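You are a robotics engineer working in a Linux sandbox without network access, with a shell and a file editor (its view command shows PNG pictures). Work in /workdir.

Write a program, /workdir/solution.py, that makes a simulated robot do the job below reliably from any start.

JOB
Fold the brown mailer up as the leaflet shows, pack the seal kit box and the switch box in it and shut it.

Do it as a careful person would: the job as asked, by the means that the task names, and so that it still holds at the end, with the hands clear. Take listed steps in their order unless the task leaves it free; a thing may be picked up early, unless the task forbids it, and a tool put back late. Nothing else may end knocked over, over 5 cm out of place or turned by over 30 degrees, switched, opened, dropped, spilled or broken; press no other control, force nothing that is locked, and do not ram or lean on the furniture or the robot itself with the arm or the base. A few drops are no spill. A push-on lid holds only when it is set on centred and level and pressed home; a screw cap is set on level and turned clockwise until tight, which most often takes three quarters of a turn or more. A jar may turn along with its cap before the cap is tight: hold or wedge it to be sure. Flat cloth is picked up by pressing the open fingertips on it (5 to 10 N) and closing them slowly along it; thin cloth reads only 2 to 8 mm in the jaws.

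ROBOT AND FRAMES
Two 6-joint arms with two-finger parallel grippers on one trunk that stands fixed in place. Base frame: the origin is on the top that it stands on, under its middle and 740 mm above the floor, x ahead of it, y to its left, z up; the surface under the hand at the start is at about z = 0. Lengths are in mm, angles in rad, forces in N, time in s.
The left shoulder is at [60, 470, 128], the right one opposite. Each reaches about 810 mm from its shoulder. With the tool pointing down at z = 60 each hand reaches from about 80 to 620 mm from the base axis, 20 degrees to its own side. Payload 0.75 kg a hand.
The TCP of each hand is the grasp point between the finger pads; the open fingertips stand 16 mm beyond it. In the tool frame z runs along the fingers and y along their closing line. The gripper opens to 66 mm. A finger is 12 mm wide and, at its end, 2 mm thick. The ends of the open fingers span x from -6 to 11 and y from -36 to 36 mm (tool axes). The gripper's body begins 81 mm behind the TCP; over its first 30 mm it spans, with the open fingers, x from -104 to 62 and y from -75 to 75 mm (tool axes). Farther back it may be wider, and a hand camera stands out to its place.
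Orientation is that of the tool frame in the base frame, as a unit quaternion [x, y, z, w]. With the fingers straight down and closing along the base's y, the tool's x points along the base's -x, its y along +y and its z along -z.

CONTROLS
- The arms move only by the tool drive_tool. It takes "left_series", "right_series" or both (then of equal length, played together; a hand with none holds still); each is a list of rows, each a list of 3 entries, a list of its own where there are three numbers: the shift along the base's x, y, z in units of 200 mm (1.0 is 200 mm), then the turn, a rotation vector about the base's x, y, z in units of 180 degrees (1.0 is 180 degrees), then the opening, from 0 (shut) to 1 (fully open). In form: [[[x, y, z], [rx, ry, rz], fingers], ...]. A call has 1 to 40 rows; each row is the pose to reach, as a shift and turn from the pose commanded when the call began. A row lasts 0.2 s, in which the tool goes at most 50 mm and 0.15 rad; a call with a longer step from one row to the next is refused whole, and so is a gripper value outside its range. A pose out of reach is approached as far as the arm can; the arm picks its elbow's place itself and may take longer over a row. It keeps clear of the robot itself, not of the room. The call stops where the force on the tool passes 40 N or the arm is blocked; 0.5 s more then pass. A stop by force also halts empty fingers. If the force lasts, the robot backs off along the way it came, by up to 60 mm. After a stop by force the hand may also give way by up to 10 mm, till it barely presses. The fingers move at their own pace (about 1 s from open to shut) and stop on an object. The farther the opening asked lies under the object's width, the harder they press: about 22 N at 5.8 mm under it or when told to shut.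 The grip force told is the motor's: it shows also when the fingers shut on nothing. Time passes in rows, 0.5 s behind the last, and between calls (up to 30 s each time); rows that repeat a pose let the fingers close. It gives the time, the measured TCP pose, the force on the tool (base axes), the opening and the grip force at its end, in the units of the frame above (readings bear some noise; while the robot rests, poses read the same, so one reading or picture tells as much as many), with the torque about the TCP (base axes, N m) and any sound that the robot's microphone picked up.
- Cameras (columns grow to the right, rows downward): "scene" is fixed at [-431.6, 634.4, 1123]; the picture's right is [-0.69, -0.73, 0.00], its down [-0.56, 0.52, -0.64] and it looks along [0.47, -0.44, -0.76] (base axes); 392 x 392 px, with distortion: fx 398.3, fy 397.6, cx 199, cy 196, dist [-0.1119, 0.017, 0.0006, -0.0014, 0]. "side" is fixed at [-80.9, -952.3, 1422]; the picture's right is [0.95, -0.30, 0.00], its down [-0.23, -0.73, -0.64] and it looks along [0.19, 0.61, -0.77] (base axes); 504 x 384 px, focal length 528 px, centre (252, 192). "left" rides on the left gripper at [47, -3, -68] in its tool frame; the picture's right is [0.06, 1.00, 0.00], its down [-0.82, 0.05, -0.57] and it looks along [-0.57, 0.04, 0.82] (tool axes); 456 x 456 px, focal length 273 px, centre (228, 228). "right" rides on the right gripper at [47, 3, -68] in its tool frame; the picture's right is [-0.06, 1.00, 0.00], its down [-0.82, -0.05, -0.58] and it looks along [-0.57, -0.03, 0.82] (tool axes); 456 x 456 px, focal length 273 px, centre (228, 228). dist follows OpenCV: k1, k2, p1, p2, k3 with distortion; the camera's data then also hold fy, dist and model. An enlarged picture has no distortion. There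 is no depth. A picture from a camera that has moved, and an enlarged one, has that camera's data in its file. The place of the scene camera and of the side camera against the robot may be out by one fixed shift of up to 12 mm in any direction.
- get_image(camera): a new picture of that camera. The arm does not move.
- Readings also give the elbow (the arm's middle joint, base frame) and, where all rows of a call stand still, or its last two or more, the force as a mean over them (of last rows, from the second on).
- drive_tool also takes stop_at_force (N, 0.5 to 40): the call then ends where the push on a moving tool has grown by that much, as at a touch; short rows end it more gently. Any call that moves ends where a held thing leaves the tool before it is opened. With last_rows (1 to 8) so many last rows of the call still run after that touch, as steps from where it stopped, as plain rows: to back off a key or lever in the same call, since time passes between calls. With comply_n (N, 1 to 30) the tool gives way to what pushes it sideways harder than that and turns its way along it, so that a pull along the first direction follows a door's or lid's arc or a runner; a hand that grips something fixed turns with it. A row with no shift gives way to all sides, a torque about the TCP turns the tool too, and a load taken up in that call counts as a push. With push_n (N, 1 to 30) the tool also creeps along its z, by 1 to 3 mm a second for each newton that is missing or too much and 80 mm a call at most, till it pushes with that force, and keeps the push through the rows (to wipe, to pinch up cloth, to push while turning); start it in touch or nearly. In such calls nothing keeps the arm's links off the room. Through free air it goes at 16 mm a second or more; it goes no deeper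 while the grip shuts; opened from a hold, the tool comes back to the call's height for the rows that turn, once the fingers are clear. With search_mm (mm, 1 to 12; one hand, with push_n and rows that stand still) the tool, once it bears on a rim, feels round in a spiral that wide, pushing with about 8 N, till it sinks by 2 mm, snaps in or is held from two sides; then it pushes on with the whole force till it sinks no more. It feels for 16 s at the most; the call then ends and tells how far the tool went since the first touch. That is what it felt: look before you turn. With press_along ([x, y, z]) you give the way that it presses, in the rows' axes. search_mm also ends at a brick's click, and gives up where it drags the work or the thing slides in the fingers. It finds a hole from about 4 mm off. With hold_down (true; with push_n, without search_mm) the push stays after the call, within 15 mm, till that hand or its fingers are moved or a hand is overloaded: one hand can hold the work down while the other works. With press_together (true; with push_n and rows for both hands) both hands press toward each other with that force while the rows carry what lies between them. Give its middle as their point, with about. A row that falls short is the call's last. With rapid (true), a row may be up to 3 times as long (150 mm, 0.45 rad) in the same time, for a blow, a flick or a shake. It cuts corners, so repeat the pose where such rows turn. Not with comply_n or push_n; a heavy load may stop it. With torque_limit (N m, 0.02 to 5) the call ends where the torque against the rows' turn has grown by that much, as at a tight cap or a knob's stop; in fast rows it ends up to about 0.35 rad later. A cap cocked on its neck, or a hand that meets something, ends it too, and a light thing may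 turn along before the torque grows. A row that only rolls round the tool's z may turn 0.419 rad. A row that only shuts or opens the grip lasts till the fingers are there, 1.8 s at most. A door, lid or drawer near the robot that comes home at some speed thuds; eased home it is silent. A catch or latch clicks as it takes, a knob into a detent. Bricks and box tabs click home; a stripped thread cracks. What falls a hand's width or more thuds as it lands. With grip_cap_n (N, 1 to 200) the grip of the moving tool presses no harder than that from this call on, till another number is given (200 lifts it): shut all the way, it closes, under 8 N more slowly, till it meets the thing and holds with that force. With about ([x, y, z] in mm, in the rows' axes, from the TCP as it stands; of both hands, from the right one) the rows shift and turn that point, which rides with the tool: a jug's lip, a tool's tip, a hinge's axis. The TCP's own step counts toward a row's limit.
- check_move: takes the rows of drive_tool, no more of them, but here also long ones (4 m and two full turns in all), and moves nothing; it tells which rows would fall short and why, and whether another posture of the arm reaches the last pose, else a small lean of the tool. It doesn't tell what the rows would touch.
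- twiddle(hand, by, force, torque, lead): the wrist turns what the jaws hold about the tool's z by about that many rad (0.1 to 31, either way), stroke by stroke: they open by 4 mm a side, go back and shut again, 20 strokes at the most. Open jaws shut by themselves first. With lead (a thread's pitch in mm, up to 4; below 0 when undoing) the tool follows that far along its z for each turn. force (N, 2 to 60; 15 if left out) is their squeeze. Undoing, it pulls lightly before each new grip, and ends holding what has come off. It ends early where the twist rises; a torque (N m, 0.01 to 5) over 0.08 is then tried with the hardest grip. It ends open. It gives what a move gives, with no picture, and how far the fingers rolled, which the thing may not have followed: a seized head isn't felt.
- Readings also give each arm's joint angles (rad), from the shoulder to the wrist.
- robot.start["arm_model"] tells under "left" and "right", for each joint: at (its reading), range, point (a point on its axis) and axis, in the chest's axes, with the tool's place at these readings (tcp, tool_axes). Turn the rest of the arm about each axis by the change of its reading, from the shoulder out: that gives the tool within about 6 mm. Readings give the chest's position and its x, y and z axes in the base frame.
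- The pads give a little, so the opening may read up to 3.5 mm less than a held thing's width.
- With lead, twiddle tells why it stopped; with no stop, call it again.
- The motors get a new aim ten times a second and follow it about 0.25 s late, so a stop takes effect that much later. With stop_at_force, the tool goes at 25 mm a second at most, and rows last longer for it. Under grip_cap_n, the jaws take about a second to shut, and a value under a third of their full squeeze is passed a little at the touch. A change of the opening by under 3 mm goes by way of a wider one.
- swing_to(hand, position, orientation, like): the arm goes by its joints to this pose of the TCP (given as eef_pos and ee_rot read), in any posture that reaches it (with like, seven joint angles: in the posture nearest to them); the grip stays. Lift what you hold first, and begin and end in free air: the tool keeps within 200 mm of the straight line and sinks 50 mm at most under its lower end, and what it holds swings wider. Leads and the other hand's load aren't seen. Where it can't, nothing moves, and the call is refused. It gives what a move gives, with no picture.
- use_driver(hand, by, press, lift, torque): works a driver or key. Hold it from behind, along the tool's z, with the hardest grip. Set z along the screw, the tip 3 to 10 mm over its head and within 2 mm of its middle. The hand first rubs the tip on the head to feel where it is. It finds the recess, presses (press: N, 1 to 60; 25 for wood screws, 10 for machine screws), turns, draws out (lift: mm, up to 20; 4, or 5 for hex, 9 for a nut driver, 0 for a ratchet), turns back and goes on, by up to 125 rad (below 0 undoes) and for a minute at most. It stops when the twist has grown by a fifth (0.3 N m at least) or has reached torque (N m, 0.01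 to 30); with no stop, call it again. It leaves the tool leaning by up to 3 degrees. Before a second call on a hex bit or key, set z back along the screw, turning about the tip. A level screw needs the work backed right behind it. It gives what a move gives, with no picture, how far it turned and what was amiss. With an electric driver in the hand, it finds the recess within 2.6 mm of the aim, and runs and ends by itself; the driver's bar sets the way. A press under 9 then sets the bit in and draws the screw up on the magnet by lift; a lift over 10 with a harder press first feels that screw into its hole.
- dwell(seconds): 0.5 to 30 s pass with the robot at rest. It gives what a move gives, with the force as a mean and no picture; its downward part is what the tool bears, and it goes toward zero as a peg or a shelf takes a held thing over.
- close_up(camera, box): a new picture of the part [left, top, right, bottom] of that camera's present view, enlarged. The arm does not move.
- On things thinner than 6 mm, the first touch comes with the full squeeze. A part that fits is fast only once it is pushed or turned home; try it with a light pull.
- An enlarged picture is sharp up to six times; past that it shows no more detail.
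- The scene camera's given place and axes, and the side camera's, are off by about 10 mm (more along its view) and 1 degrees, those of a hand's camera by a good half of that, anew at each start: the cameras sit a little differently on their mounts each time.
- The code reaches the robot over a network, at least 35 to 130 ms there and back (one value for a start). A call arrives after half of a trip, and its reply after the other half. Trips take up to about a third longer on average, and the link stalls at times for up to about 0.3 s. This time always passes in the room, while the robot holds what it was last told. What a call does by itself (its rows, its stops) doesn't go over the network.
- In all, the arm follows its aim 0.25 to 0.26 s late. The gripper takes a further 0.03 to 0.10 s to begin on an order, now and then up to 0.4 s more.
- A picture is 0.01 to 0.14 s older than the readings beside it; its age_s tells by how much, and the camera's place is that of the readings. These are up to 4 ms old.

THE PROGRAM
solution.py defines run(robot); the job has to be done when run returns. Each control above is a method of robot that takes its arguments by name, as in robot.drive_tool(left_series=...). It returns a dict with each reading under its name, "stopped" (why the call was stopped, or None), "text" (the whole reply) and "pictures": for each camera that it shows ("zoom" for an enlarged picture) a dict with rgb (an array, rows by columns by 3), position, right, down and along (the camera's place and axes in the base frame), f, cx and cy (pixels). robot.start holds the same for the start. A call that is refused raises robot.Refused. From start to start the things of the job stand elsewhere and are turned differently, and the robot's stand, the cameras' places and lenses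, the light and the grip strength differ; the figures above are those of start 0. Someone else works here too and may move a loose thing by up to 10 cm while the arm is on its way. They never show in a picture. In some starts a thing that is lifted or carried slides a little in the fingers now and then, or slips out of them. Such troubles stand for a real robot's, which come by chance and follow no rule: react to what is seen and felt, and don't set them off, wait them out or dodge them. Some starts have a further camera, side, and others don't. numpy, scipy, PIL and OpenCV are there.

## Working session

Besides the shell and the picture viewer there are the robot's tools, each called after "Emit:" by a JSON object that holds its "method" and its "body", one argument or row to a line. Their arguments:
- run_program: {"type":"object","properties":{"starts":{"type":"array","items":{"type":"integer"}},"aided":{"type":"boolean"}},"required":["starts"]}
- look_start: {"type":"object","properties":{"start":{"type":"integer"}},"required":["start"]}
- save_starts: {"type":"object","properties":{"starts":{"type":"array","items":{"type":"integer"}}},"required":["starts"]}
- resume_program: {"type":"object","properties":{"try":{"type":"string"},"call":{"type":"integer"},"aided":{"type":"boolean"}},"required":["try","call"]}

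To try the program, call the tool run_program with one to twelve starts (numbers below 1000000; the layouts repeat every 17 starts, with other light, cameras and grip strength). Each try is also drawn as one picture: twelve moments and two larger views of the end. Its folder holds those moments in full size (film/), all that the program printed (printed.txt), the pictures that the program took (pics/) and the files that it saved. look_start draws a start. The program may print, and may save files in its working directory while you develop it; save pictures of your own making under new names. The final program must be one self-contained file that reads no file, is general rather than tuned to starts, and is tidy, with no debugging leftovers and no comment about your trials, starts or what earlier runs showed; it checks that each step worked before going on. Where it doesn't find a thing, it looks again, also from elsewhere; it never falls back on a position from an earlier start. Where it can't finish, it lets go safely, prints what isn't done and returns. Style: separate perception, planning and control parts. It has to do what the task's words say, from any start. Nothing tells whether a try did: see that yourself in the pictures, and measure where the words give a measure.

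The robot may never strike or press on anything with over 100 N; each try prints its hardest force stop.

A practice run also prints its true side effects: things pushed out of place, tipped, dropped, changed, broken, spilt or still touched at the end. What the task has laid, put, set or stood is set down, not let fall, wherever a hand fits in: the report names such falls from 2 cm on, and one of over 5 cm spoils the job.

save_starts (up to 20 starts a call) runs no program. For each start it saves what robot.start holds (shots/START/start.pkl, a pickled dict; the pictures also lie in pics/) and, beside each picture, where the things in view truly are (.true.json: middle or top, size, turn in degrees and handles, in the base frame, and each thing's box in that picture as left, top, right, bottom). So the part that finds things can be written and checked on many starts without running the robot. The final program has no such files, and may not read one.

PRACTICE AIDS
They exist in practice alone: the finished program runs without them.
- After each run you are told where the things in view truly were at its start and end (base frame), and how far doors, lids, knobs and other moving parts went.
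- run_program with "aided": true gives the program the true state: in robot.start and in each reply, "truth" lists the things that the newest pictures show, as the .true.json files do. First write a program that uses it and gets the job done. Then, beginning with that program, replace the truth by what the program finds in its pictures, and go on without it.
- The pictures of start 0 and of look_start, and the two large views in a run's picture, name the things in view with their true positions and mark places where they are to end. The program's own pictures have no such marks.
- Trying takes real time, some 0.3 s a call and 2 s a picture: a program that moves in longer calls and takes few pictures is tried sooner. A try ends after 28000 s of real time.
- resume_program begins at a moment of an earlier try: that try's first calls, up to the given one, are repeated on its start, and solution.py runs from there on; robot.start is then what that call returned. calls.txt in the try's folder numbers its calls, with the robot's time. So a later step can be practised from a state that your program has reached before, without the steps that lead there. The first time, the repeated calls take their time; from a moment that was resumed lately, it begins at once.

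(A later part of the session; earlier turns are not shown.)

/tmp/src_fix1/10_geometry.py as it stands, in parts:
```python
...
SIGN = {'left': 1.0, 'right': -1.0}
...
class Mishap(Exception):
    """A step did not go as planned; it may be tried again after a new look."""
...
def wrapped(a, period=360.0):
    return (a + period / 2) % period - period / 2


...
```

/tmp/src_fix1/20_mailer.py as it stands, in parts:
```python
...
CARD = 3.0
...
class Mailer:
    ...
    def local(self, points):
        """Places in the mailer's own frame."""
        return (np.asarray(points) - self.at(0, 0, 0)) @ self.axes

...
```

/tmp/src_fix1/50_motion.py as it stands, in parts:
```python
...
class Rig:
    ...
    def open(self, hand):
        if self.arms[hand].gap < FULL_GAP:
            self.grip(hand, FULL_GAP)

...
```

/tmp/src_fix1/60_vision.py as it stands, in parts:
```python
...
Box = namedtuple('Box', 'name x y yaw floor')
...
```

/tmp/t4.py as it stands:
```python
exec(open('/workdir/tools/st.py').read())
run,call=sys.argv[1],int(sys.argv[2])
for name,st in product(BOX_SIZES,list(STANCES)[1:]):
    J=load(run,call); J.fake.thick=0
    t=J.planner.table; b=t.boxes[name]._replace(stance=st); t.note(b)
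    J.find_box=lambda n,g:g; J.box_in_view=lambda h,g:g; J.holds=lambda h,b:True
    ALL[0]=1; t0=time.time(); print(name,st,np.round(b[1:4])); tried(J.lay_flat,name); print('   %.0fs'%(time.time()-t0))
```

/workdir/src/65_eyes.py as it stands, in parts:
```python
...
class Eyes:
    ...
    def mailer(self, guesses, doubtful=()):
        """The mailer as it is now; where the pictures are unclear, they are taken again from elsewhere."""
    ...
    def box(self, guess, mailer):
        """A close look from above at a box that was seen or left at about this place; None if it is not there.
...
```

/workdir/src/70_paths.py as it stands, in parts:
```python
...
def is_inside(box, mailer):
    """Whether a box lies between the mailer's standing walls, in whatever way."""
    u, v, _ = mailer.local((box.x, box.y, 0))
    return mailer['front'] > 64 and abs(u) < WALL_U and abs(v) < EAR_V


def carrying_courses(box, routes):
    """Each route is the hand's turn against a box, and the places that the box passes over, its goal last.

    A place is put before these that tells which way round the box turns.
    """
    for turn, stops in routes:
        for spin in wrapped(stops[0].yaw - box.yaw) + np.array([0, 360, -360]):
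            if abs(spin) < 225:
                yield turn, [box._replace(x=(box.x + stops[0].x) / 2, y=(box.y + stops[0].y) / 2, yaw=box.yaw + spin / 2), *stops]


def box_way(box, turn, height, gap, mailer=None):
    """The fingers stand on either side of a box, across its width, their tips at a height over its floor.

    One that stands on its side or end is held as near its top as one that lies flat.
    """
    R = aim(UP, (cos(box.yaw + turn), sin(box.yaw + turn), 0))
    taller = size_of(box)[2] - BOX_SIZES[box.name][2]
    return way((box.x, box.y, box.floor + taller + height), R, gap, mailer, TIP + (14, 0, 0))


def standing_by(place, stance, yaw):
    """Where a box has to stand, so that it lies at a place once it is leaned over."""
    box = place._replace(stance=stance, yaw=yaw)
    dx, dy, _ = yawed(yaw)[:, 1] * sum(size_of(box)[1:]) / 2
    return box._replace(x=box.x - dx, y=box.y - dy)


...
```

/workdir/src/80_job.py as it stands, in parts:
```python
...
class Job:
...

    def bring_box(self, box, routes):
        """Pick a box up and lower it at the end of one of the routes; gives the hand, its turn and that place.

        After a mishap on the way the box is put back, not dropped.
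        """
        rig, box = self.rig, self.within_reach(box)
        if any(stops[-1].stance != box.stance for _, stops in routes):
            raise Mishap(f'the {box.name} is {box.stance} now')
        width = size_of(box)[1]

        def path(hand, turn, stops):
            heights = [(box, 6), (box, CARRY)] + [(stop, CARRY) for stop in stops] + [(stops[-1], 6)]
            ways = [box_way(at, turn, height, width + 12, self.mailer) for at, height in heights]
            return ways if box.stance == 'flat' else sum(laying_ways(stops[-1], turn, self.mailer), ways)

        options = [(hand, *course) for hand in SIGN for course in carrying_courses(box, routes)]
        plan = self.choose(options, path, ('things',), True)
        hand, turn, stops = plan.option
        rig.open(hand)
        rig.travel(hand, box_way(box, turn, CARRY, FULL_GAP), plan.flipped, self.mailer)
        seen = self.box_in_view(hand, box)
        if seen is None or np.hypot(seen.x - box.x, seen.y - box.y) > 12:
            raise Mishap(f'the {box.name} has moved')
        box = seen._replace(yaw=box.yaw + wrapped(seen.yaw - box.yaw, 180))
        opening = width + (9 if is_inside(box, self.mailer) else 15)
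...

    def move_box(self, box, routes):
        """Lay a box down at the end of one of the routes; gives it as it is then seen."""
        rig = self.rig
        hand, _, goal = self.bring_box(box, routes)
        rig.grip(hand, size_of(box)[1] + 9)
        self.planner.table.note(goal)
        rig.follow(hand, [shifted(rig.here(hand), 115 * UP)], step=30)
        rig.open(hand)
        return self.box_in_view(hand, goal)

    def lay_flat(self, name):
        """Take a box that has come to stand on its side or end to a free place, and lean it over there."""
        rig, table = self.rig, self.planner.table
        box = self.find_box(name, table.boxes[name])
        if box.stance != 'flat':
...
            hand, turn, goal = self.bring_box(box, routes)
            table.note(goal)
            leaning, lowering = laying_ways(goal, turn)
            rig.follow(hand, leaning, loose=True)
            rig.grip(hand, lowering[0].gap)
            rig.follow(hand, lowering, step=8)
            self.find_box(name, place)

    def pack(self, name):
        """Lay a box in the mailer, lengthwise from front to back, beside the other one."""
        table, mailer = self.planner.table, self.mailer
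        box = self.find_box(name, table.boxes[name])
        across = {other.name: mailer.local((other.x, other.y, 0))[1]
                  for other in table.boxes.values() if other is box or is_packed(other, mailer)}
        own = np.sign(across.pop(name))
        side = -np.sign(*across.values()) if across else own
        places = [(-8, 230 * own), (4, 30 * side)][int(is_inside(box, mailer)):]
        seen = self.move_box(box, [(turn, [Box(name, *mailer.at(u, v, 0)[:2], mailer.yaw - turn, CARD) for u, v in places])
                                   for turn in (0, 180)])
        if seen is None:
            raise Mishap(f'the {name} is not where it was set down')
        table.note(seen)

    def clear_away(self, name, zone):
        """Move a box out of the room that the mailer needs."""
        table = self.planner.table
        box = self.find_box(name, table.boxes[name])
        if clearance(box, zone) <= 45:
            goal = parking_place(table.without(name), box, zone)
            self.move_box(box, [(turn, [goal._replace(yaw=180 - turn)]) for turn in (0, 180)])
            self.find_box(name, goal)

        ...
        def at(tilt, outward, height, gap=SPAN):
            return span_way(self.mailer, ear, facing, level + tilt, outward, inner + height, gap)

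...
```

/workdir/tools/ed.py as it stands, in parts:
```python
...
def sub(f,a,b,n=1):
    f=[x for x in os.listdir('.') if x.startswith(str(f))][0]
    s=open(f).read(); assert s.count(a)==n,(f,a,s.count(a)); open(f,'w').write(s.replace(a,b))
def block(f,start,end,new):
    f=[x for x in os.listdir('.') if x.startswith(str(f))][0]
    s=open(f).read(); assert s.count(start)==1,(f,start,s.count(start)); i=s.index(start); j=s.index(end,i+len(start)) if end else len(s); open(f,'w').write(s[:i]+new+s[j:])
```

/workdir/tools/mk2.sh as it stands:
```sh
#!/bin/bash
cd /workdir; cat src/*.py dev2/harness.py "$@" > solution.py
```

```bash
cd /workdir; export OMP_NUM_THREADS=1; cat > /tmp/e6.py <<'EOF'
exec(open('/workdir/tools/ed.py').read())
block(70,'def carrying_courses(','def box_way','''def carrying_courses(box, goal, mailer):
    """Lists of the places that a box passes over, one for each way round that it can turn.

    It enters and leaves the mailer over a side wall.
    """
    stops, outside = [goal], [at for at in (box, goal) if not is_inside(at, mailer)]
    if len(outside) == 1:
        x, y, _ = mailer.at(-8, 230 * np.sign(mailer.local((outside[0].x, outside[0].y, 0))[1]), 0)
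        stops.insert(0, goal._replace(x=x, y=y))
    for spin in wrapped(goal.yaw - box.yaw) + np.array([0, 360, -360]):
        if abs(spin) < 225:
            yield [box._replace(x=(box.x + stops[0].x) / 2, y=(box.y + stops[0].y) / 2, yaw=box.yaw + spin / 2), *stops]


''')
sub(80,'''    def bring_box(self, box, routes):
        """Pick a box up and lower it at the end of one of the routes; gives the hand, its turn and that place.

        After a mishap on the way the box is put back, not dropped.
        """''','''    def bring_box(self, box, goals):
        """Pick a box up and lower it at one of the goals, each of which comes with the hand's turn against the box.

        Gives the hand, that turn and that goal. After a mishap on the way the box is put back, not dropped.
        """''')
sub(80,"if any(stops[-1].stance != box.stance for _, stops in routes):","if any(goal.stance != box.stance for _, goal in goals):")
sub(80,"        options = [(hand, *course) for hand in SIGN for course in carrying_courses(box, routes)]\n","""        options = [(hand, turn, stops) for hand in SIGN for turn, goal in goals
                   for stops in carrying_courses(box, goal, self.mailer)]
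""")
sub(80,'''    def move_box(self, box, routes):
        """Lay a box down at the end of one of the routes; gives it as it is then seen."""
        rig = self.rig
        hand, _, goal = self.bring_box(box, routes)''','''    def move_box(self, box, place):
        """Lay a box down at a place, with the hand turned as the place is; gives the box as it is then seen."""
        rig = self.rig
        hand, _, goal = self.bring_box(box, [(turn, place._replace(yaw=place.yaw - turn)) for turn in (0, 180)])''')
sub(80,'''            routes = [(turn, [standing_by(place, box.stance, yaw)]) for turn, yaw in product((0, 180), range(0, 360, 30))]
            hand, turn, goal = self.bring_box(box, routes)''','''            goals = [(turn, standing_by(place, box.stance, yaw)) for turn, yaw in product((0, 180), range(0, 360, 30))]
            hand, turn, goal = self.bring_box(box, goals)''')
block(80,"        own = np.sign(across.pop(name))","        if seen is None:\n            raise Mishap(f'the {name} is not where","""        own = np.sign(across.pop(name))
        side = -np.sign(*across.values()) if across else own
        seen = self.move_box(box, Box(name, *mailer.at(4, 30 * side, 0)[:2], mailer.yaw, CARD))
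""")
sub(80,"self.move_box(box, [(turn, [goal._replace(yaw=180 - turn)]) for turn in (0, 180)])","self.move_box(box, goal._replace(yaw=180))")
EOF
python /tmp/e6.py; (python /tmp/t4.py 054_start34 $(grep -m1 '#### packing the switch' runs/054_start34/log.txt | awk '{print $NF}') ) 2>&1 | grep -v '^ *[0-9]* (.*[0-9])  {' | sed 's/Box(name=.[a-z ]*., //' | cut -c1-200; cat /tmp/looks_new.txt; sed -n '/def within_reach/,/def fit(plan)/p' src/80_job.py
```

```text
seal kit box on its side [279. -29.  -1.]
    7 ('right', 0, [x=(274.43361427453556), y=(-128.6575681528525), yaw=(-105.7306482257695  {'tuck': 8}
   4s
seal kit box on its end [279. -29.  -1.]
    9 ('right', 0, [x=(274.43361427453556), y=(-128.6575681528525), yaw=(-105.7306482257695  {'joints': 10}
   4s
switch box on its side [ 279. -340.   -0.]
    22 ('right', 180, [x=(287.75), y=(-354.5394191624432), yaw=(14.75), floor=0.0, stance='on   {}
   3s
switch box on its end [ 279. -340.   -0.]
    23 ('right', 0, [x=(266.25), y=(-317.30032679971237), yaw=(-75.25), floor=0.0, stance='on   {}
   3s
    def within_reach(self, box):
        """Slide a box to where it can be picked up, if need be; gives the box as it then lies."""
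        def path(hand, turn):
            return [box_way(box, turn, height, FULL_GAP, self.mailer) for height in (6, CARRY)]

        for _ in range(2):
            if not is_inside(box, self.mailer) and self.planner.choose(product(SIGN, (0, 180)), path, ('things',)).margin < -3:
                self.slide_box(box)
                box = self.find_box(box.name, self.planner.table.boxes[box.name])
        return box

    def box_in_view(self, hand, guess):
        return fit_box(guess, self.eyes.hand_view(hand), self.mailer)

    def bring_box(self, box, goals):
        """Pick a box up and lower it at one of the goals, each of which comes with the hand's turn against the box.

        Gives the hand, that turn and that goal. After a mishap on the way the box is put back, not dropped.
        """
        rig, box = self.rig, self.within_reach(box)
        if any(goal.stance != box.stance for _, goal in goals):
            raise Mishap(f'the {box.name} is {box.stance} now')
        width = size_of(box)[1]

        def path(hand, turn, stops):
            heights = [(box, 6), (box, CARRY)] + [(stop, CARRY) for stop in stops] + [(stops[-1], 6)]
            ways = [box_way(at, turn, height, width + 12, self.mailer) for at, height in heights]
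            return ways if box.stance == 'flat' else sum(laying_ways(stops[-1], turn, self.mailer), ways)

        options = [(hand, turn, stops) for hand in SIGN for turn, goal in goals
                   for stops in carrying_courses(box, goal, self.mailer)]
        plan = self.choose(options, path, ('things',), True)
        hand, turn, stops = plan.option
        rig.open(hand)
        rig.travel(hand, box_way(box, turn, CARRY, FULL_GAP), plan.flipped, self.mailer)
        seen = self.box_in_view(hand, box)
        if seen is None or np.hypot(seen.x - box.x, seen.y - box.y) > 12:
            raise Mishap(f'the {box.name} has moved')
        box = seen._replace(yaw=box.yaw + wrapped(seen.yaw - box.yaw, 180))
        opening = width + (9 if is_inside(box, self.mailer) else 15)
        rig.follow(hand, [box_way(box, turn, height, opening) for height in (70, 40, 14, 5)])
        rig.grip(hand, 0, 18)
        try:
            self.carry_box(hand, turn, box, stops)
        except Mishap:
            if self.holds(hand, box):
                here, above = rig.here(hand), box_way(box, turn, CARRY, 0)
                rig.follow(hand, [shifted(here, (above.P - here.P) * UP), above, box_way(box, turn, 5, 0)])
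            raise
        return hand, turn, stops[-1]

    def holds(self, hand, box):
        return abs(self.rig.gap(hand) - size_of(box)[1]) < 6

    def carry_box(self, hand, turn, box, stops):
        """Carry a gripped box over the stops and lower it at the last, allowing for how it has slid in the fingers."""
        rig, goal = self.rig, stops[-1]
        rig.follow(hand, [box_way(at, turn, CARRY, 0) for at in (box, *stops)], step=25)
        if not self.holds(hand, box):
            raise Mishap(f'the {box.name} is not in the fingers')
        held = self.box_in_view(hand, goal._replace(floor=goal.floor + CARRY - 5)) or goal
        along = rig.here(hand).R[:, 0]
        slid = np.clip((held.x - goal.x, held.y - goal.y, 0) @ along, -8, 18) * along
        rig.follow(hand, [shifted(box_way(goal, turn, height, 0), -slid) for height in (CARRY, 70, 25, 10, 5)])

    def move_box(self, box, place):
        """Lay a box down at a place, with the hand turned as the place is; gives the box as it is then seen."""
        rig = self.rig
        hand, _, goal = self.bring_box(box, [(turn, place._replace(yaw=place.yaw - turn)) for turn in (0, 180)])
        rig.grip(hand, size_of(box)[1] + 9)
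        self.planner.table.note(goal)
        rig.follow(hand, [shifted(rig.here(hand), 115 * UP)], step=30)
        rig.open(hand)
        return self.box_in_view(hand, goal)

    def lay_flat(self, name):
        """Take a box that has come to stand on its side or end to a free place, and lean it over there."""
        rig, table = self.rig, self.planner.table
        box = self.find_box(name, table.boxes[name])
        if box.stance != 'flat':
            place = parking_place(table.without(name), box, folding_zone([self.mailer])[:1], (100, 70, 45))
            goals = [(turn, standing_by(place, box.stance, yaw)) for turn, yaw in product((0, 180), range(0, 360, 30))]
            hand, turn, goal = self.bring_box(box, goals)
            table.note(goal)
            leaning, lowering = laying_ways(goal, turn)
            rig.follow(hand, leaning, loose=True)
            rig.grip(hand, lowering[0].gap)
            rig.follow(hand, lowering, step=8)
            self.find_box(name, place)

    def pack(self, name):
        """Lay a box in the mailer, lengthwise from front to back, beside the other one."""
        table, mailer = self.planner.table, self.mailer
        box = self.find_box(name, table.boxes[name])
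        across = {other.name: mailer.local((other.x, other.y, 0))[1]
                  for other in table.boxes.values() if other is box or is_packed(other, mailer)}
        own = np.sign(across.pop(name))
        side = -np.sign(*across.values()) if across else own
        seen = self.move_box(box, Box(name, *mailer.at(4, 30 * side, 0)[:2], mailer.yaw, CARD))
        if seen is None:
            raise Mishap(f'the {name} is not where it was set down')
        table.note(seen)

    def clear_away(self, name, zone):
        """Move a box out of the room that the mailer needs."""
        table = self.planner.table
        box = self.find_box(name, table.boxes[name])
        if clearance(box, zone) <= 45:
            goal = parking_place(table.without(name), box, zone)
            self.move_box(box, goal._replace(yaw=180))
            self.find_box(name, goal)

    @staticmethod
    def fit(plan):
```

```bash
cd /workdir; tools/mk2.sh dev2/x7.py; python -c "import ast;ast.parse(open('solution.py').read())"
```

```text
(no output)
```

Emit:
{"method": "run_program", "body": {
  "starts": [105,106,109,112],
  "aided": true
}}

```text
start 105: the program ran to its end; ended at 448 s after 318 calls; force stops 0; side effects: none; picture: runs/065_start105/film.png
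truly, at the start (base frame, mm): brown mailer middle [125.0, 156.0, 2.0], turned -105.0 degrees; seal kit box middle [416.0, -326.0, 10.0], turned 2.0 degrees; brown mailer inside top [129.0, 155.0, 3.0], turned -105.0 degrees; switch box middle [240.0, -191.0, 11.0], turned -142.0 degrees; brown mailer lid middle [308.0, 109.0, 2.0], turned to -0.0 degrees (shut 90.0, open 0.0); brown mailer tuck flap middle [396.0, 86.0, 2.0], turned to -0.0 degrees (shut 90.0, open 0.0); brown mailer right lid wing middle [281.0, 0.0, 2.0], turned to 0.0 degrees (shut 90.0, open 0.0); brown mailer left lid wing middle [337.0, 218.0, 2.0], turned to 0.0 degrees (shut 90.0, open 0.0); brown mailer back wall middle [218.0, 132.0, 2.0], turned to -0.0 degrees (shut 90.0, open 0.0); brown mailer right back ear middle [185.0, 14.0, 2.0], turned to 0.0 degrees (shut 90.0, open 0.0); brown mailer left back ear middle [247.0, 251.0, 2.0], turned to 0.0 degrees (shut 90.0, open 0.0); mailer leaflet middle [551.0, 41.0, 133.0], turned -90.0 degrees; brown mailer right inner wall middle [73.0, -44.0, 2.0], turned to 0.0 degrees (shut 90.0, open 0.0); brown mailer right wall top middle [82.0, -8.0, 2.0], turned to 0.0 degrees (shut 90.0, open 0.0); brown mailer right outer wall middle [92.0, 28.0, 2.0], turned to 0.0 degrees (shut 90.0, open 0.0); brown mailer left outer wall middle [158.0, 285.0, 2.0], turned to 0.0 degrees (shut 90.0, open 0.0)
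truly, at the end (base frame, mm): 
truly, parts that move: brown mailer lid turns from 90 (shut) to 0 (open) degrees: -0 at the start, -0 to -0 on the way, -0 at the end; brown mailer tuck flap turns from 90 (shut) to 0 (open) degrees: -0 at the start, -0 to -0 on the way, -0 at the end; brown mailer right lid wing turns from 90 (shut) to 0 (open) degrees: 0 at the start, 0 to 0 on the way, 0 at the end; brown mailer left lid wing turns from 90 (shut) to 0 (open) degrees: 0 at the start, 0 to 0 on the way, 0 at the end; brown mailer back wall turns from 90 (shut) to 0 (open) degrees: -0 at the start, -0 to -0 on the way, -0 at the end; brown mailer right back ear turns from 90 (shut) to 0 (open) degrees: 0 at the start, 0 to 0 on the way, 0 at the end; brown mailer left back ear turns from 90 (shut) to 0 (open) degrees: 0 at the start, 0 to 0 on the way, 0 at the end; brown mailer right inner wall turns from 90 (shut) to 0 (open) degrees: 0 at the start, 0 to 0 on the way, 0 at the end

start 106: the program ran to its end; ended at 495 s after 367 calls; force stops 0; side effects: none; picture: runs/065_start106/film.png
truly, at the start (base frame, mm): brown mailer middle [162.0, 155.0, 2.0], turned -86.0 degrees; seal kit box middle [463.0, -213.0, 10.0], turned 146.0 degrees; brown mailer inside top [166.0, 155.0, 3.0], turned -86.0 degrees; switch box middle [209.0, -170.0, 11.0], turned -57.0 degrees; brown mailer lid middle [351.0, 169.0, 2.0], turned to -0.0 degrees (shut 90.0, open 0.0); brown mailer tuck flap middle [441.0, 176.0, 2.0], turned to -0.0 degrees (shut 90.0, open 0.0); brown mailer left lid wing middle [343.0, 281.0, 2.0], turned to 0.0 degrees (shut 90.0, open 0.0); brown mailer back wall middle [257.0, 162.0, 2.0], turned to -0.0 degrees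 (shut 90.0, open 0.0); brown mailer right lid wing middle [360.0, 57.0, 2.0], turned to 0.0 degrees (shut 90.0, open 0.0); mailer leaflet middle [592.0, 127.0, 133.0], turned -91.0 degrees; brown mailer left back ear middle [247.0, 284.0, 2.0], turned to 0.0 degrees (shut 90.0, open 0.0); brown mailer right back ear middle [265.0, 40.0, 2.0], turned to 0.0 degrees (shut 90.0, open 0.0); brown mailer right inner wall middle [177.0, -51.0, 2.0], turned to 0.0 degrees (shut 90.0, open 0.0); brown mailer left outer wall middle [152.0, 287.0, 2.0], turned to 0.0 degrees (shut 90.0, open 0.0); brown mailer right wall top middle [175.0, -15.0, 2.0], turned to 0.0 degrees (shut 90.0, open 0.0); brown mailer left wall top middle [149.0, 324.0, 2.0], turned to 0.0 degrees (shut 90.0, open 0.0)
truly, at the end (base frame, mm): brown mailer middle [162.0, 155.0, 2.0], turned -86.0 degrees; seal kit box middle [385.0, -319.0, 10.0], turned -82.0 degrees; brown mailer inside top [166.0, 155.0, 3.0], turned -86.0 degrees; switch box middle [307.0, -504.0, 43.0], turned 112.0 degrees; brown mailer left back ear middle [247.0, 284.0, 2.0], turned to 0.0 degrees (shut 90.0, open 0.0); brown mailer left wall top middle [149.0, 324.0, 2.0], turned to 0.0 degrees (shut 90.0, open 0.0); brown mailer left inner wall middle [146.0, 361.0, 2.0], turned to 0.0 degrees (shut 90.0, open 0.0); brown mailer left outer wall middle [152.0, 287.0, 2.0], turned to 0.0 degrees (shut 90.0, open 0.0); stapler arm middle [581.0, -425.0, 41.0], turned to -0.0 degrees (shut 0.0, open 9.0); brown mailer left lid wing middle [343.0, 281.0, 2.0], turned to 0.0 degrees (shut 90.0, open 0.0); brown mailer left front ear middle [59.0, 270.0, 2.0], turned to -0.0 degrees (shut 90.0, open 0.0); brown mailer back wall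 middle [257.0, 162.0, 2.0], turned to -0.0 degrees (shut 90.0, open 0.0); stapler middle [580.0, -425.0, 16.0], turned 20.0 degrees; brown mailer lid middle [351.0, 169.0, 2.0], turned to -0.0 degrees (shut 90.0, open 0.0); brown mailer front wall middle [67.0, 148.0, 2.0], turned to 0.0 degrees (shut 90.0, open 0.0); brown mailer tuck flap middle [441.0, 176.0, 2.0], turned to -0.0 degrees (shut 90.0, open 0.0)
truly, parts that move: brown mailer lid turns from 90 (shut) to 0 (open) degrees: -0 at the start, -0 to -0 on the way, -0 at the end; brown mailer tuck flap turns from 90 (shut) to 0 (open) degrees: -0 at the start, -0 to -0 on the way, -0 at the end; brown mailer left lid wing turns from 90 (shut) to 0 (open) degrees: 0 at the start, 0 to 0 on the way, 0 at the end; brown mailer back wall turns from 90 (shut) to 0 (open) degrees: -0 at the start, -0 to -0 on the way, -0 at the end; brown mailer right lid wing turns from 90 (shut) to 0 (open) degrees: 0 at the start, 0 to 0 on the way, 0 at the end; brown mailer left back ear turns from 90 (shut) to 0 (open) degrees: 0 at the start, 0 to 0 on the way, 0 at the end; brown mailer right back ear turns from 90 (shut) to 0 (open) degrees: 0 at the start, 0 to 0 on the way, 0 at the end; brown mailer right inner wall turns from 90 (shut) to 0 (open) degrees: 0 at the start, 0 to 0 on the way, 0 at the end

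start 109: the program ran to its end; ended at 560 s after 415 calls; force stops 0; side effects: none; picture: runs/065_start109/film.png
truly, at the start (base frame, mm): brown mailer middle [141.0, 142.0, 2.0], turned -107.0 degrees; seal kit box middle [421.0, 5.0, 13.0], turned -151.0 degrees; brown mailer inside top [145.0, 141.0, 3.0], turned -107.0 degrees; switch box middle [334.0, -280.0, 11.0], turned -82.0 degrees; brown mailer left lid wing middle [356.0, 194.0, 2.0], turned to 0.0 degrees (shut 90.0, open 0.0); brown mailer right lid wing middle [290.0, -21.0, 2.0], turned to 0.0 degrees (shut 90.0, open 0.0); brown mailer lid middle [322.0, 87.0, 2.0], turned to -0.0 degrees (shut 90.0, open 0.0); brown mailer left back ear middle [267.0, 232.0, 2.0], turned to 0.0 degrees (shut 90.0, open 0.0); brown mailer back wall middle [233.0, 114.0, 2.0], turned to -0.0 degrees (shut 90.0, open 0.0); brown mailer tuck flap middle [409.0, 60.0, 2.0], turned to -0.0 degrees (shut 90.0, open 0.0); brown mailer right back ear middle [195.0, -3.0, 2.0], turned to 0.0 degrees (shut 90.0, open 0.0); brown mailer left outer wall middle [180.0, 269.0, 2.0], turned to -0.0 degrees (shut 90.0, open 0.0); brown mailer left wall top middle [191.0, 304.0, 2.0], turned to -0.0 degrees (shut 90.0, open 0.0); brown mailer left inner wall middle [202.0, 340.0, 2.0], turned to -0.0 degrees (shut 90.0, open 0.0); mailer leaflet middle [601.0, 129.0, 133.0], turned -91.0 degrees; brown mailer right outer wall middle [102.0, 15.0, 2.0], turned to 0.0 degrees (shut 90.0, open 0.0)
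truly, at the end (base frame, mm): brown mailer middle [72.0, 204.0, 2.0], turned -103.0 degrees; seal kit box middle [396.0, 517.0, 10.0], turned 38.0 degrees; brown mailer inside top [76.0, 203.0, 3.0], turned -103.0 degrees; switch box middle [416.0, -331.0, 11.0], turned 68.0 degrees; brown mailer right lid wing middle [231.0, 51.0, 2.0], turned to 0.1 degrees (shut 90.0, open 0.0); brown mailer right back ear middle [136.0, 63.0, 2.0], turned to 0.1 degrees (shut 90.0, open 0.0); brown mailer left back ear middle [192.0, 302.0, 2.0], turned to -0.0 degrees (shut 90.0, open 0.0); brown mailer left outer wall middle [102.0, 333.0, 2.0], turned to 0.0 degrees (shut 90.0, open 0.0); brown mailer left wall top middle [111.0, 369.0, 2.0], turned to 0.0 degrees (shut 90.0, open 0.0); brown mailer left lid wing middle [283.0, 270.0, 2.0], turned to -0.0 degrees (shut 90.0, open 0.0); brown mailer right inner wall middle [25.0, 3.0, 2.0], turned to -0.0 degrees (shut 90.0, open 0.0); brown mailer left inner wall middle [119.0, 405.0, 2.0], turned to -0.0 degrees (shut 90.0, open 0.0); brown mailer right wall top middle [33.0, 39.0, 2.0], turned to -0.0 degrees (shut 90.0, open 0.0); brown mailer right outer wall middle [42.0, 75.0, 2.0], turned to 0.0 degrees (shut 90.0, open 0.0); brown mailer back wall middle [165.0, 182.0, 2.0], turned to 0.0 degrees (shut 90.0, open 0.0); brown mailer lid middle [256.0, 160.0, 2.0], turned to 0.0 degrees (shut 90.0, open 0.0)
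truly, parts that move: brown mailer left lid wing turns from 90 (shut) to 0 (open) degrees: 0 at the start, 0 to 0 on the way, -0 at the end; brown mailer right lid wing turns from 90 (shut) to 0 (open) degrees: 0 at the start, 0 to 0.1 on the way, 0.1 at the end; brown mailer lid turns from 90 (shut) to 0 (open) degrees: -0 at the start, -0 to -0 on the way, 0 at the end; brown mailer left back ear turns from 90 (shut) to 0 (open) degrees: 0 at the start, 0 to 0 on the way, -0 at the end; brown mailer back wall turns from 90 (shut) to 0 (open) degrees: -0 at the start, -0 to -0 on the way, 0 at the end; brown mailer tuck flap turns from 90 (shut) to 0 (open) degrees: -0 at the start, -0.2 to -0 on the way, -0.1 at the end; brown mailer right back ear turns from 90 (shut) to 0 (open) degrees: 0 at the start, 0 to 0.1 on the way, 0.1 at the end; brown mailer left outer wall turns from 90 (shut) to 0 (open) degrees: -0 at the start, -0.1 to -0 on the way, 0 at the end

start 112: the program ran to its end; ended at 486 s after 338 calls; force stops 0; side effects: none; picture: runs/065_start112/film.png
truly, at the start (base frame, mm): brown mailer middle [98.0, 174.0, 2.0], turned -61.0 degrees; seal kit box middle [350.0, -30.0, 10.0], turned 21.0 degrees; brown mailer inside top [101.0, 176.0, 3.0], turned -61.0 degrees; switch box middle [352.0, -274.0, 11.0], turned -153.0 degrees; brown mailer tuck flap middle [343.0, 308.0, 2.0], turned to -0.0 degrees (shut 90.0, open 0.0); brown mailer lid middle [264.0, 265.0, 2.0], turned to -0.0 degrees (shut 90.0, open 0.0); mailer leaflet middle [554.0, 166.0, 133.0], turned -86.0 degrees; brown mailer right inner wall middle [197.0, -7.0, 2.0], turned to 0.0 degrees (shut 90.0, open 0.0); brown mailer right lid wing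 middle [318.0, 167.0, 2.0], turned to 0.0 degrees (shut 90.0, open 0.0); brown mailer right wall top middle [179.0, 25.0, 2.0], turned to 0.0 degrees (shut 90.0, open 0.0); brown mailer left lid wing middle [210.0, 364.0, 2.0], turned to 0.0 degrees (shut 90.0, open 0.0); brown mailer right back ear middle [239.0, 112.0, 2.0], turned to 0.0 degrees (shut 90.0, open 0.0); brown mailer back wall middle [182.0, 220.0, 2.0], turned to -0.0 degrees (shut 90.0, open 0.0); brown mailer right outer wall middle [161.0, 58.0, 2.0], turned to 0.0 degrees (shut 90.0, open 0.0); brown mailer left back ear middle [121.0, 327.0, 2.0], turned to 0.0 degrees (shut 90.0, open 0.0); brown mailer right front ear middle [74.0, 21.0, 2.0], turned to -0.0 degrees (shut 90.0, open 0.0)
truly, at the end (base frame, mm): brown mailer middle [98.0, 174.0, 2.0], turned -61.0 degrees; seal kit box middle [356.0, -481.0, 10.0], turned -97.0 degrees; brown mailer inside top [101.0, 176.0, 3.0], turned -61.0 degrees; switch box middle [398.0, -312.0, 11.0], turned 159.0 degrees; brown mailer left back ear middle [121.0, 327.0, 2.0], turned to 0.0 degrees (shut 90.0, open 0.0); brown mailer right inner wall middle [197.0, -7.0, 2.0], turned to 0.0 degrees (shut 90.0, open 0.0); brown mailer right front ear middle [74.0, 21.0, 2.0], turned to -0.0 degrees (shut 90.0, open 0.0); brown mailer right wall top middle [179.0, 25.0, 2.0], turned to 0.0 degrees (shut 90.0, open 0.0); brown mailer left lid wing middle [210.0, 364.0, 2.0], turned to 0.0 degrees (shut 90.0, open 0.0); brown mailer right outer wall middle [161.0, 58.0, 2.0], turned to 0.0 degrees (shut 90.0, open 0.0); brown mailer left outer wall middle [34.0, 290.0, 2.0], turned to 0.0 degrees (shut 90.0, open 0.0); brown mailer left wall top middle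 [16.0, 323.0, 2.0], turned to 0.0 degrees (shut 90.0, open 0.0); brown mailer left inner wall middle [-2.0, 355.0, 2.0], turned to 0.0 degrees (shut 90.0, open 0.0); brown mailer back wall middle [182.0, 220.0, 2.0], turned to -0.0 degrees (shut 90.0, open 0.0); brown mailer lid middle [264.0, 265.0, 2.0], turned to -0.0 degrees (shut 90.0, open 0.0); brown mailer right back ear middle [239.0, 112.0, 2.0], turned to 0.0 degrees (shut 90.0, open 0.0)
truly, parts that move: brown mailer tuck flap turns from 90 (shut) to 0 (open) degrees: -0 at the start, -0 to -0 on the way, -0 at the end; brown mailer lid turns from 90 (shut) to 0 (open) degrees: -0 at the start, -0 to -0 on the way, -0 at the end; brown mailer right inner wall turns from 90 (shut) to 0 (open) degrees: 0 at the start, 0 to 0 on the way, 0 at the end; brown mailer right lid wing turns from 90 (shut) to 0 (open) degrees: 0 at the start, 0 to 0 on the way, 0 at the end; brown mailer right wall top turns from 90 (shut) to 0 (open) degrees: 0 at the start, 0 to 0 on the way, 0 at the end; brown mailer left lid wing turns from 90 (shut) to 0 (open) degrees: 0 at the start, 0 to 0 on the way, 0 at the end; brown mailer right back ear turns from 90 (shut) to 0 (open) degrees: 0 at the start, 0 to 0 on the way, 0 at the end; brown mailer back wall turns from 90 (shut) to 0 (open) degrees: -0 at the start, -0 to -0 on the way, -0 at the end
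```

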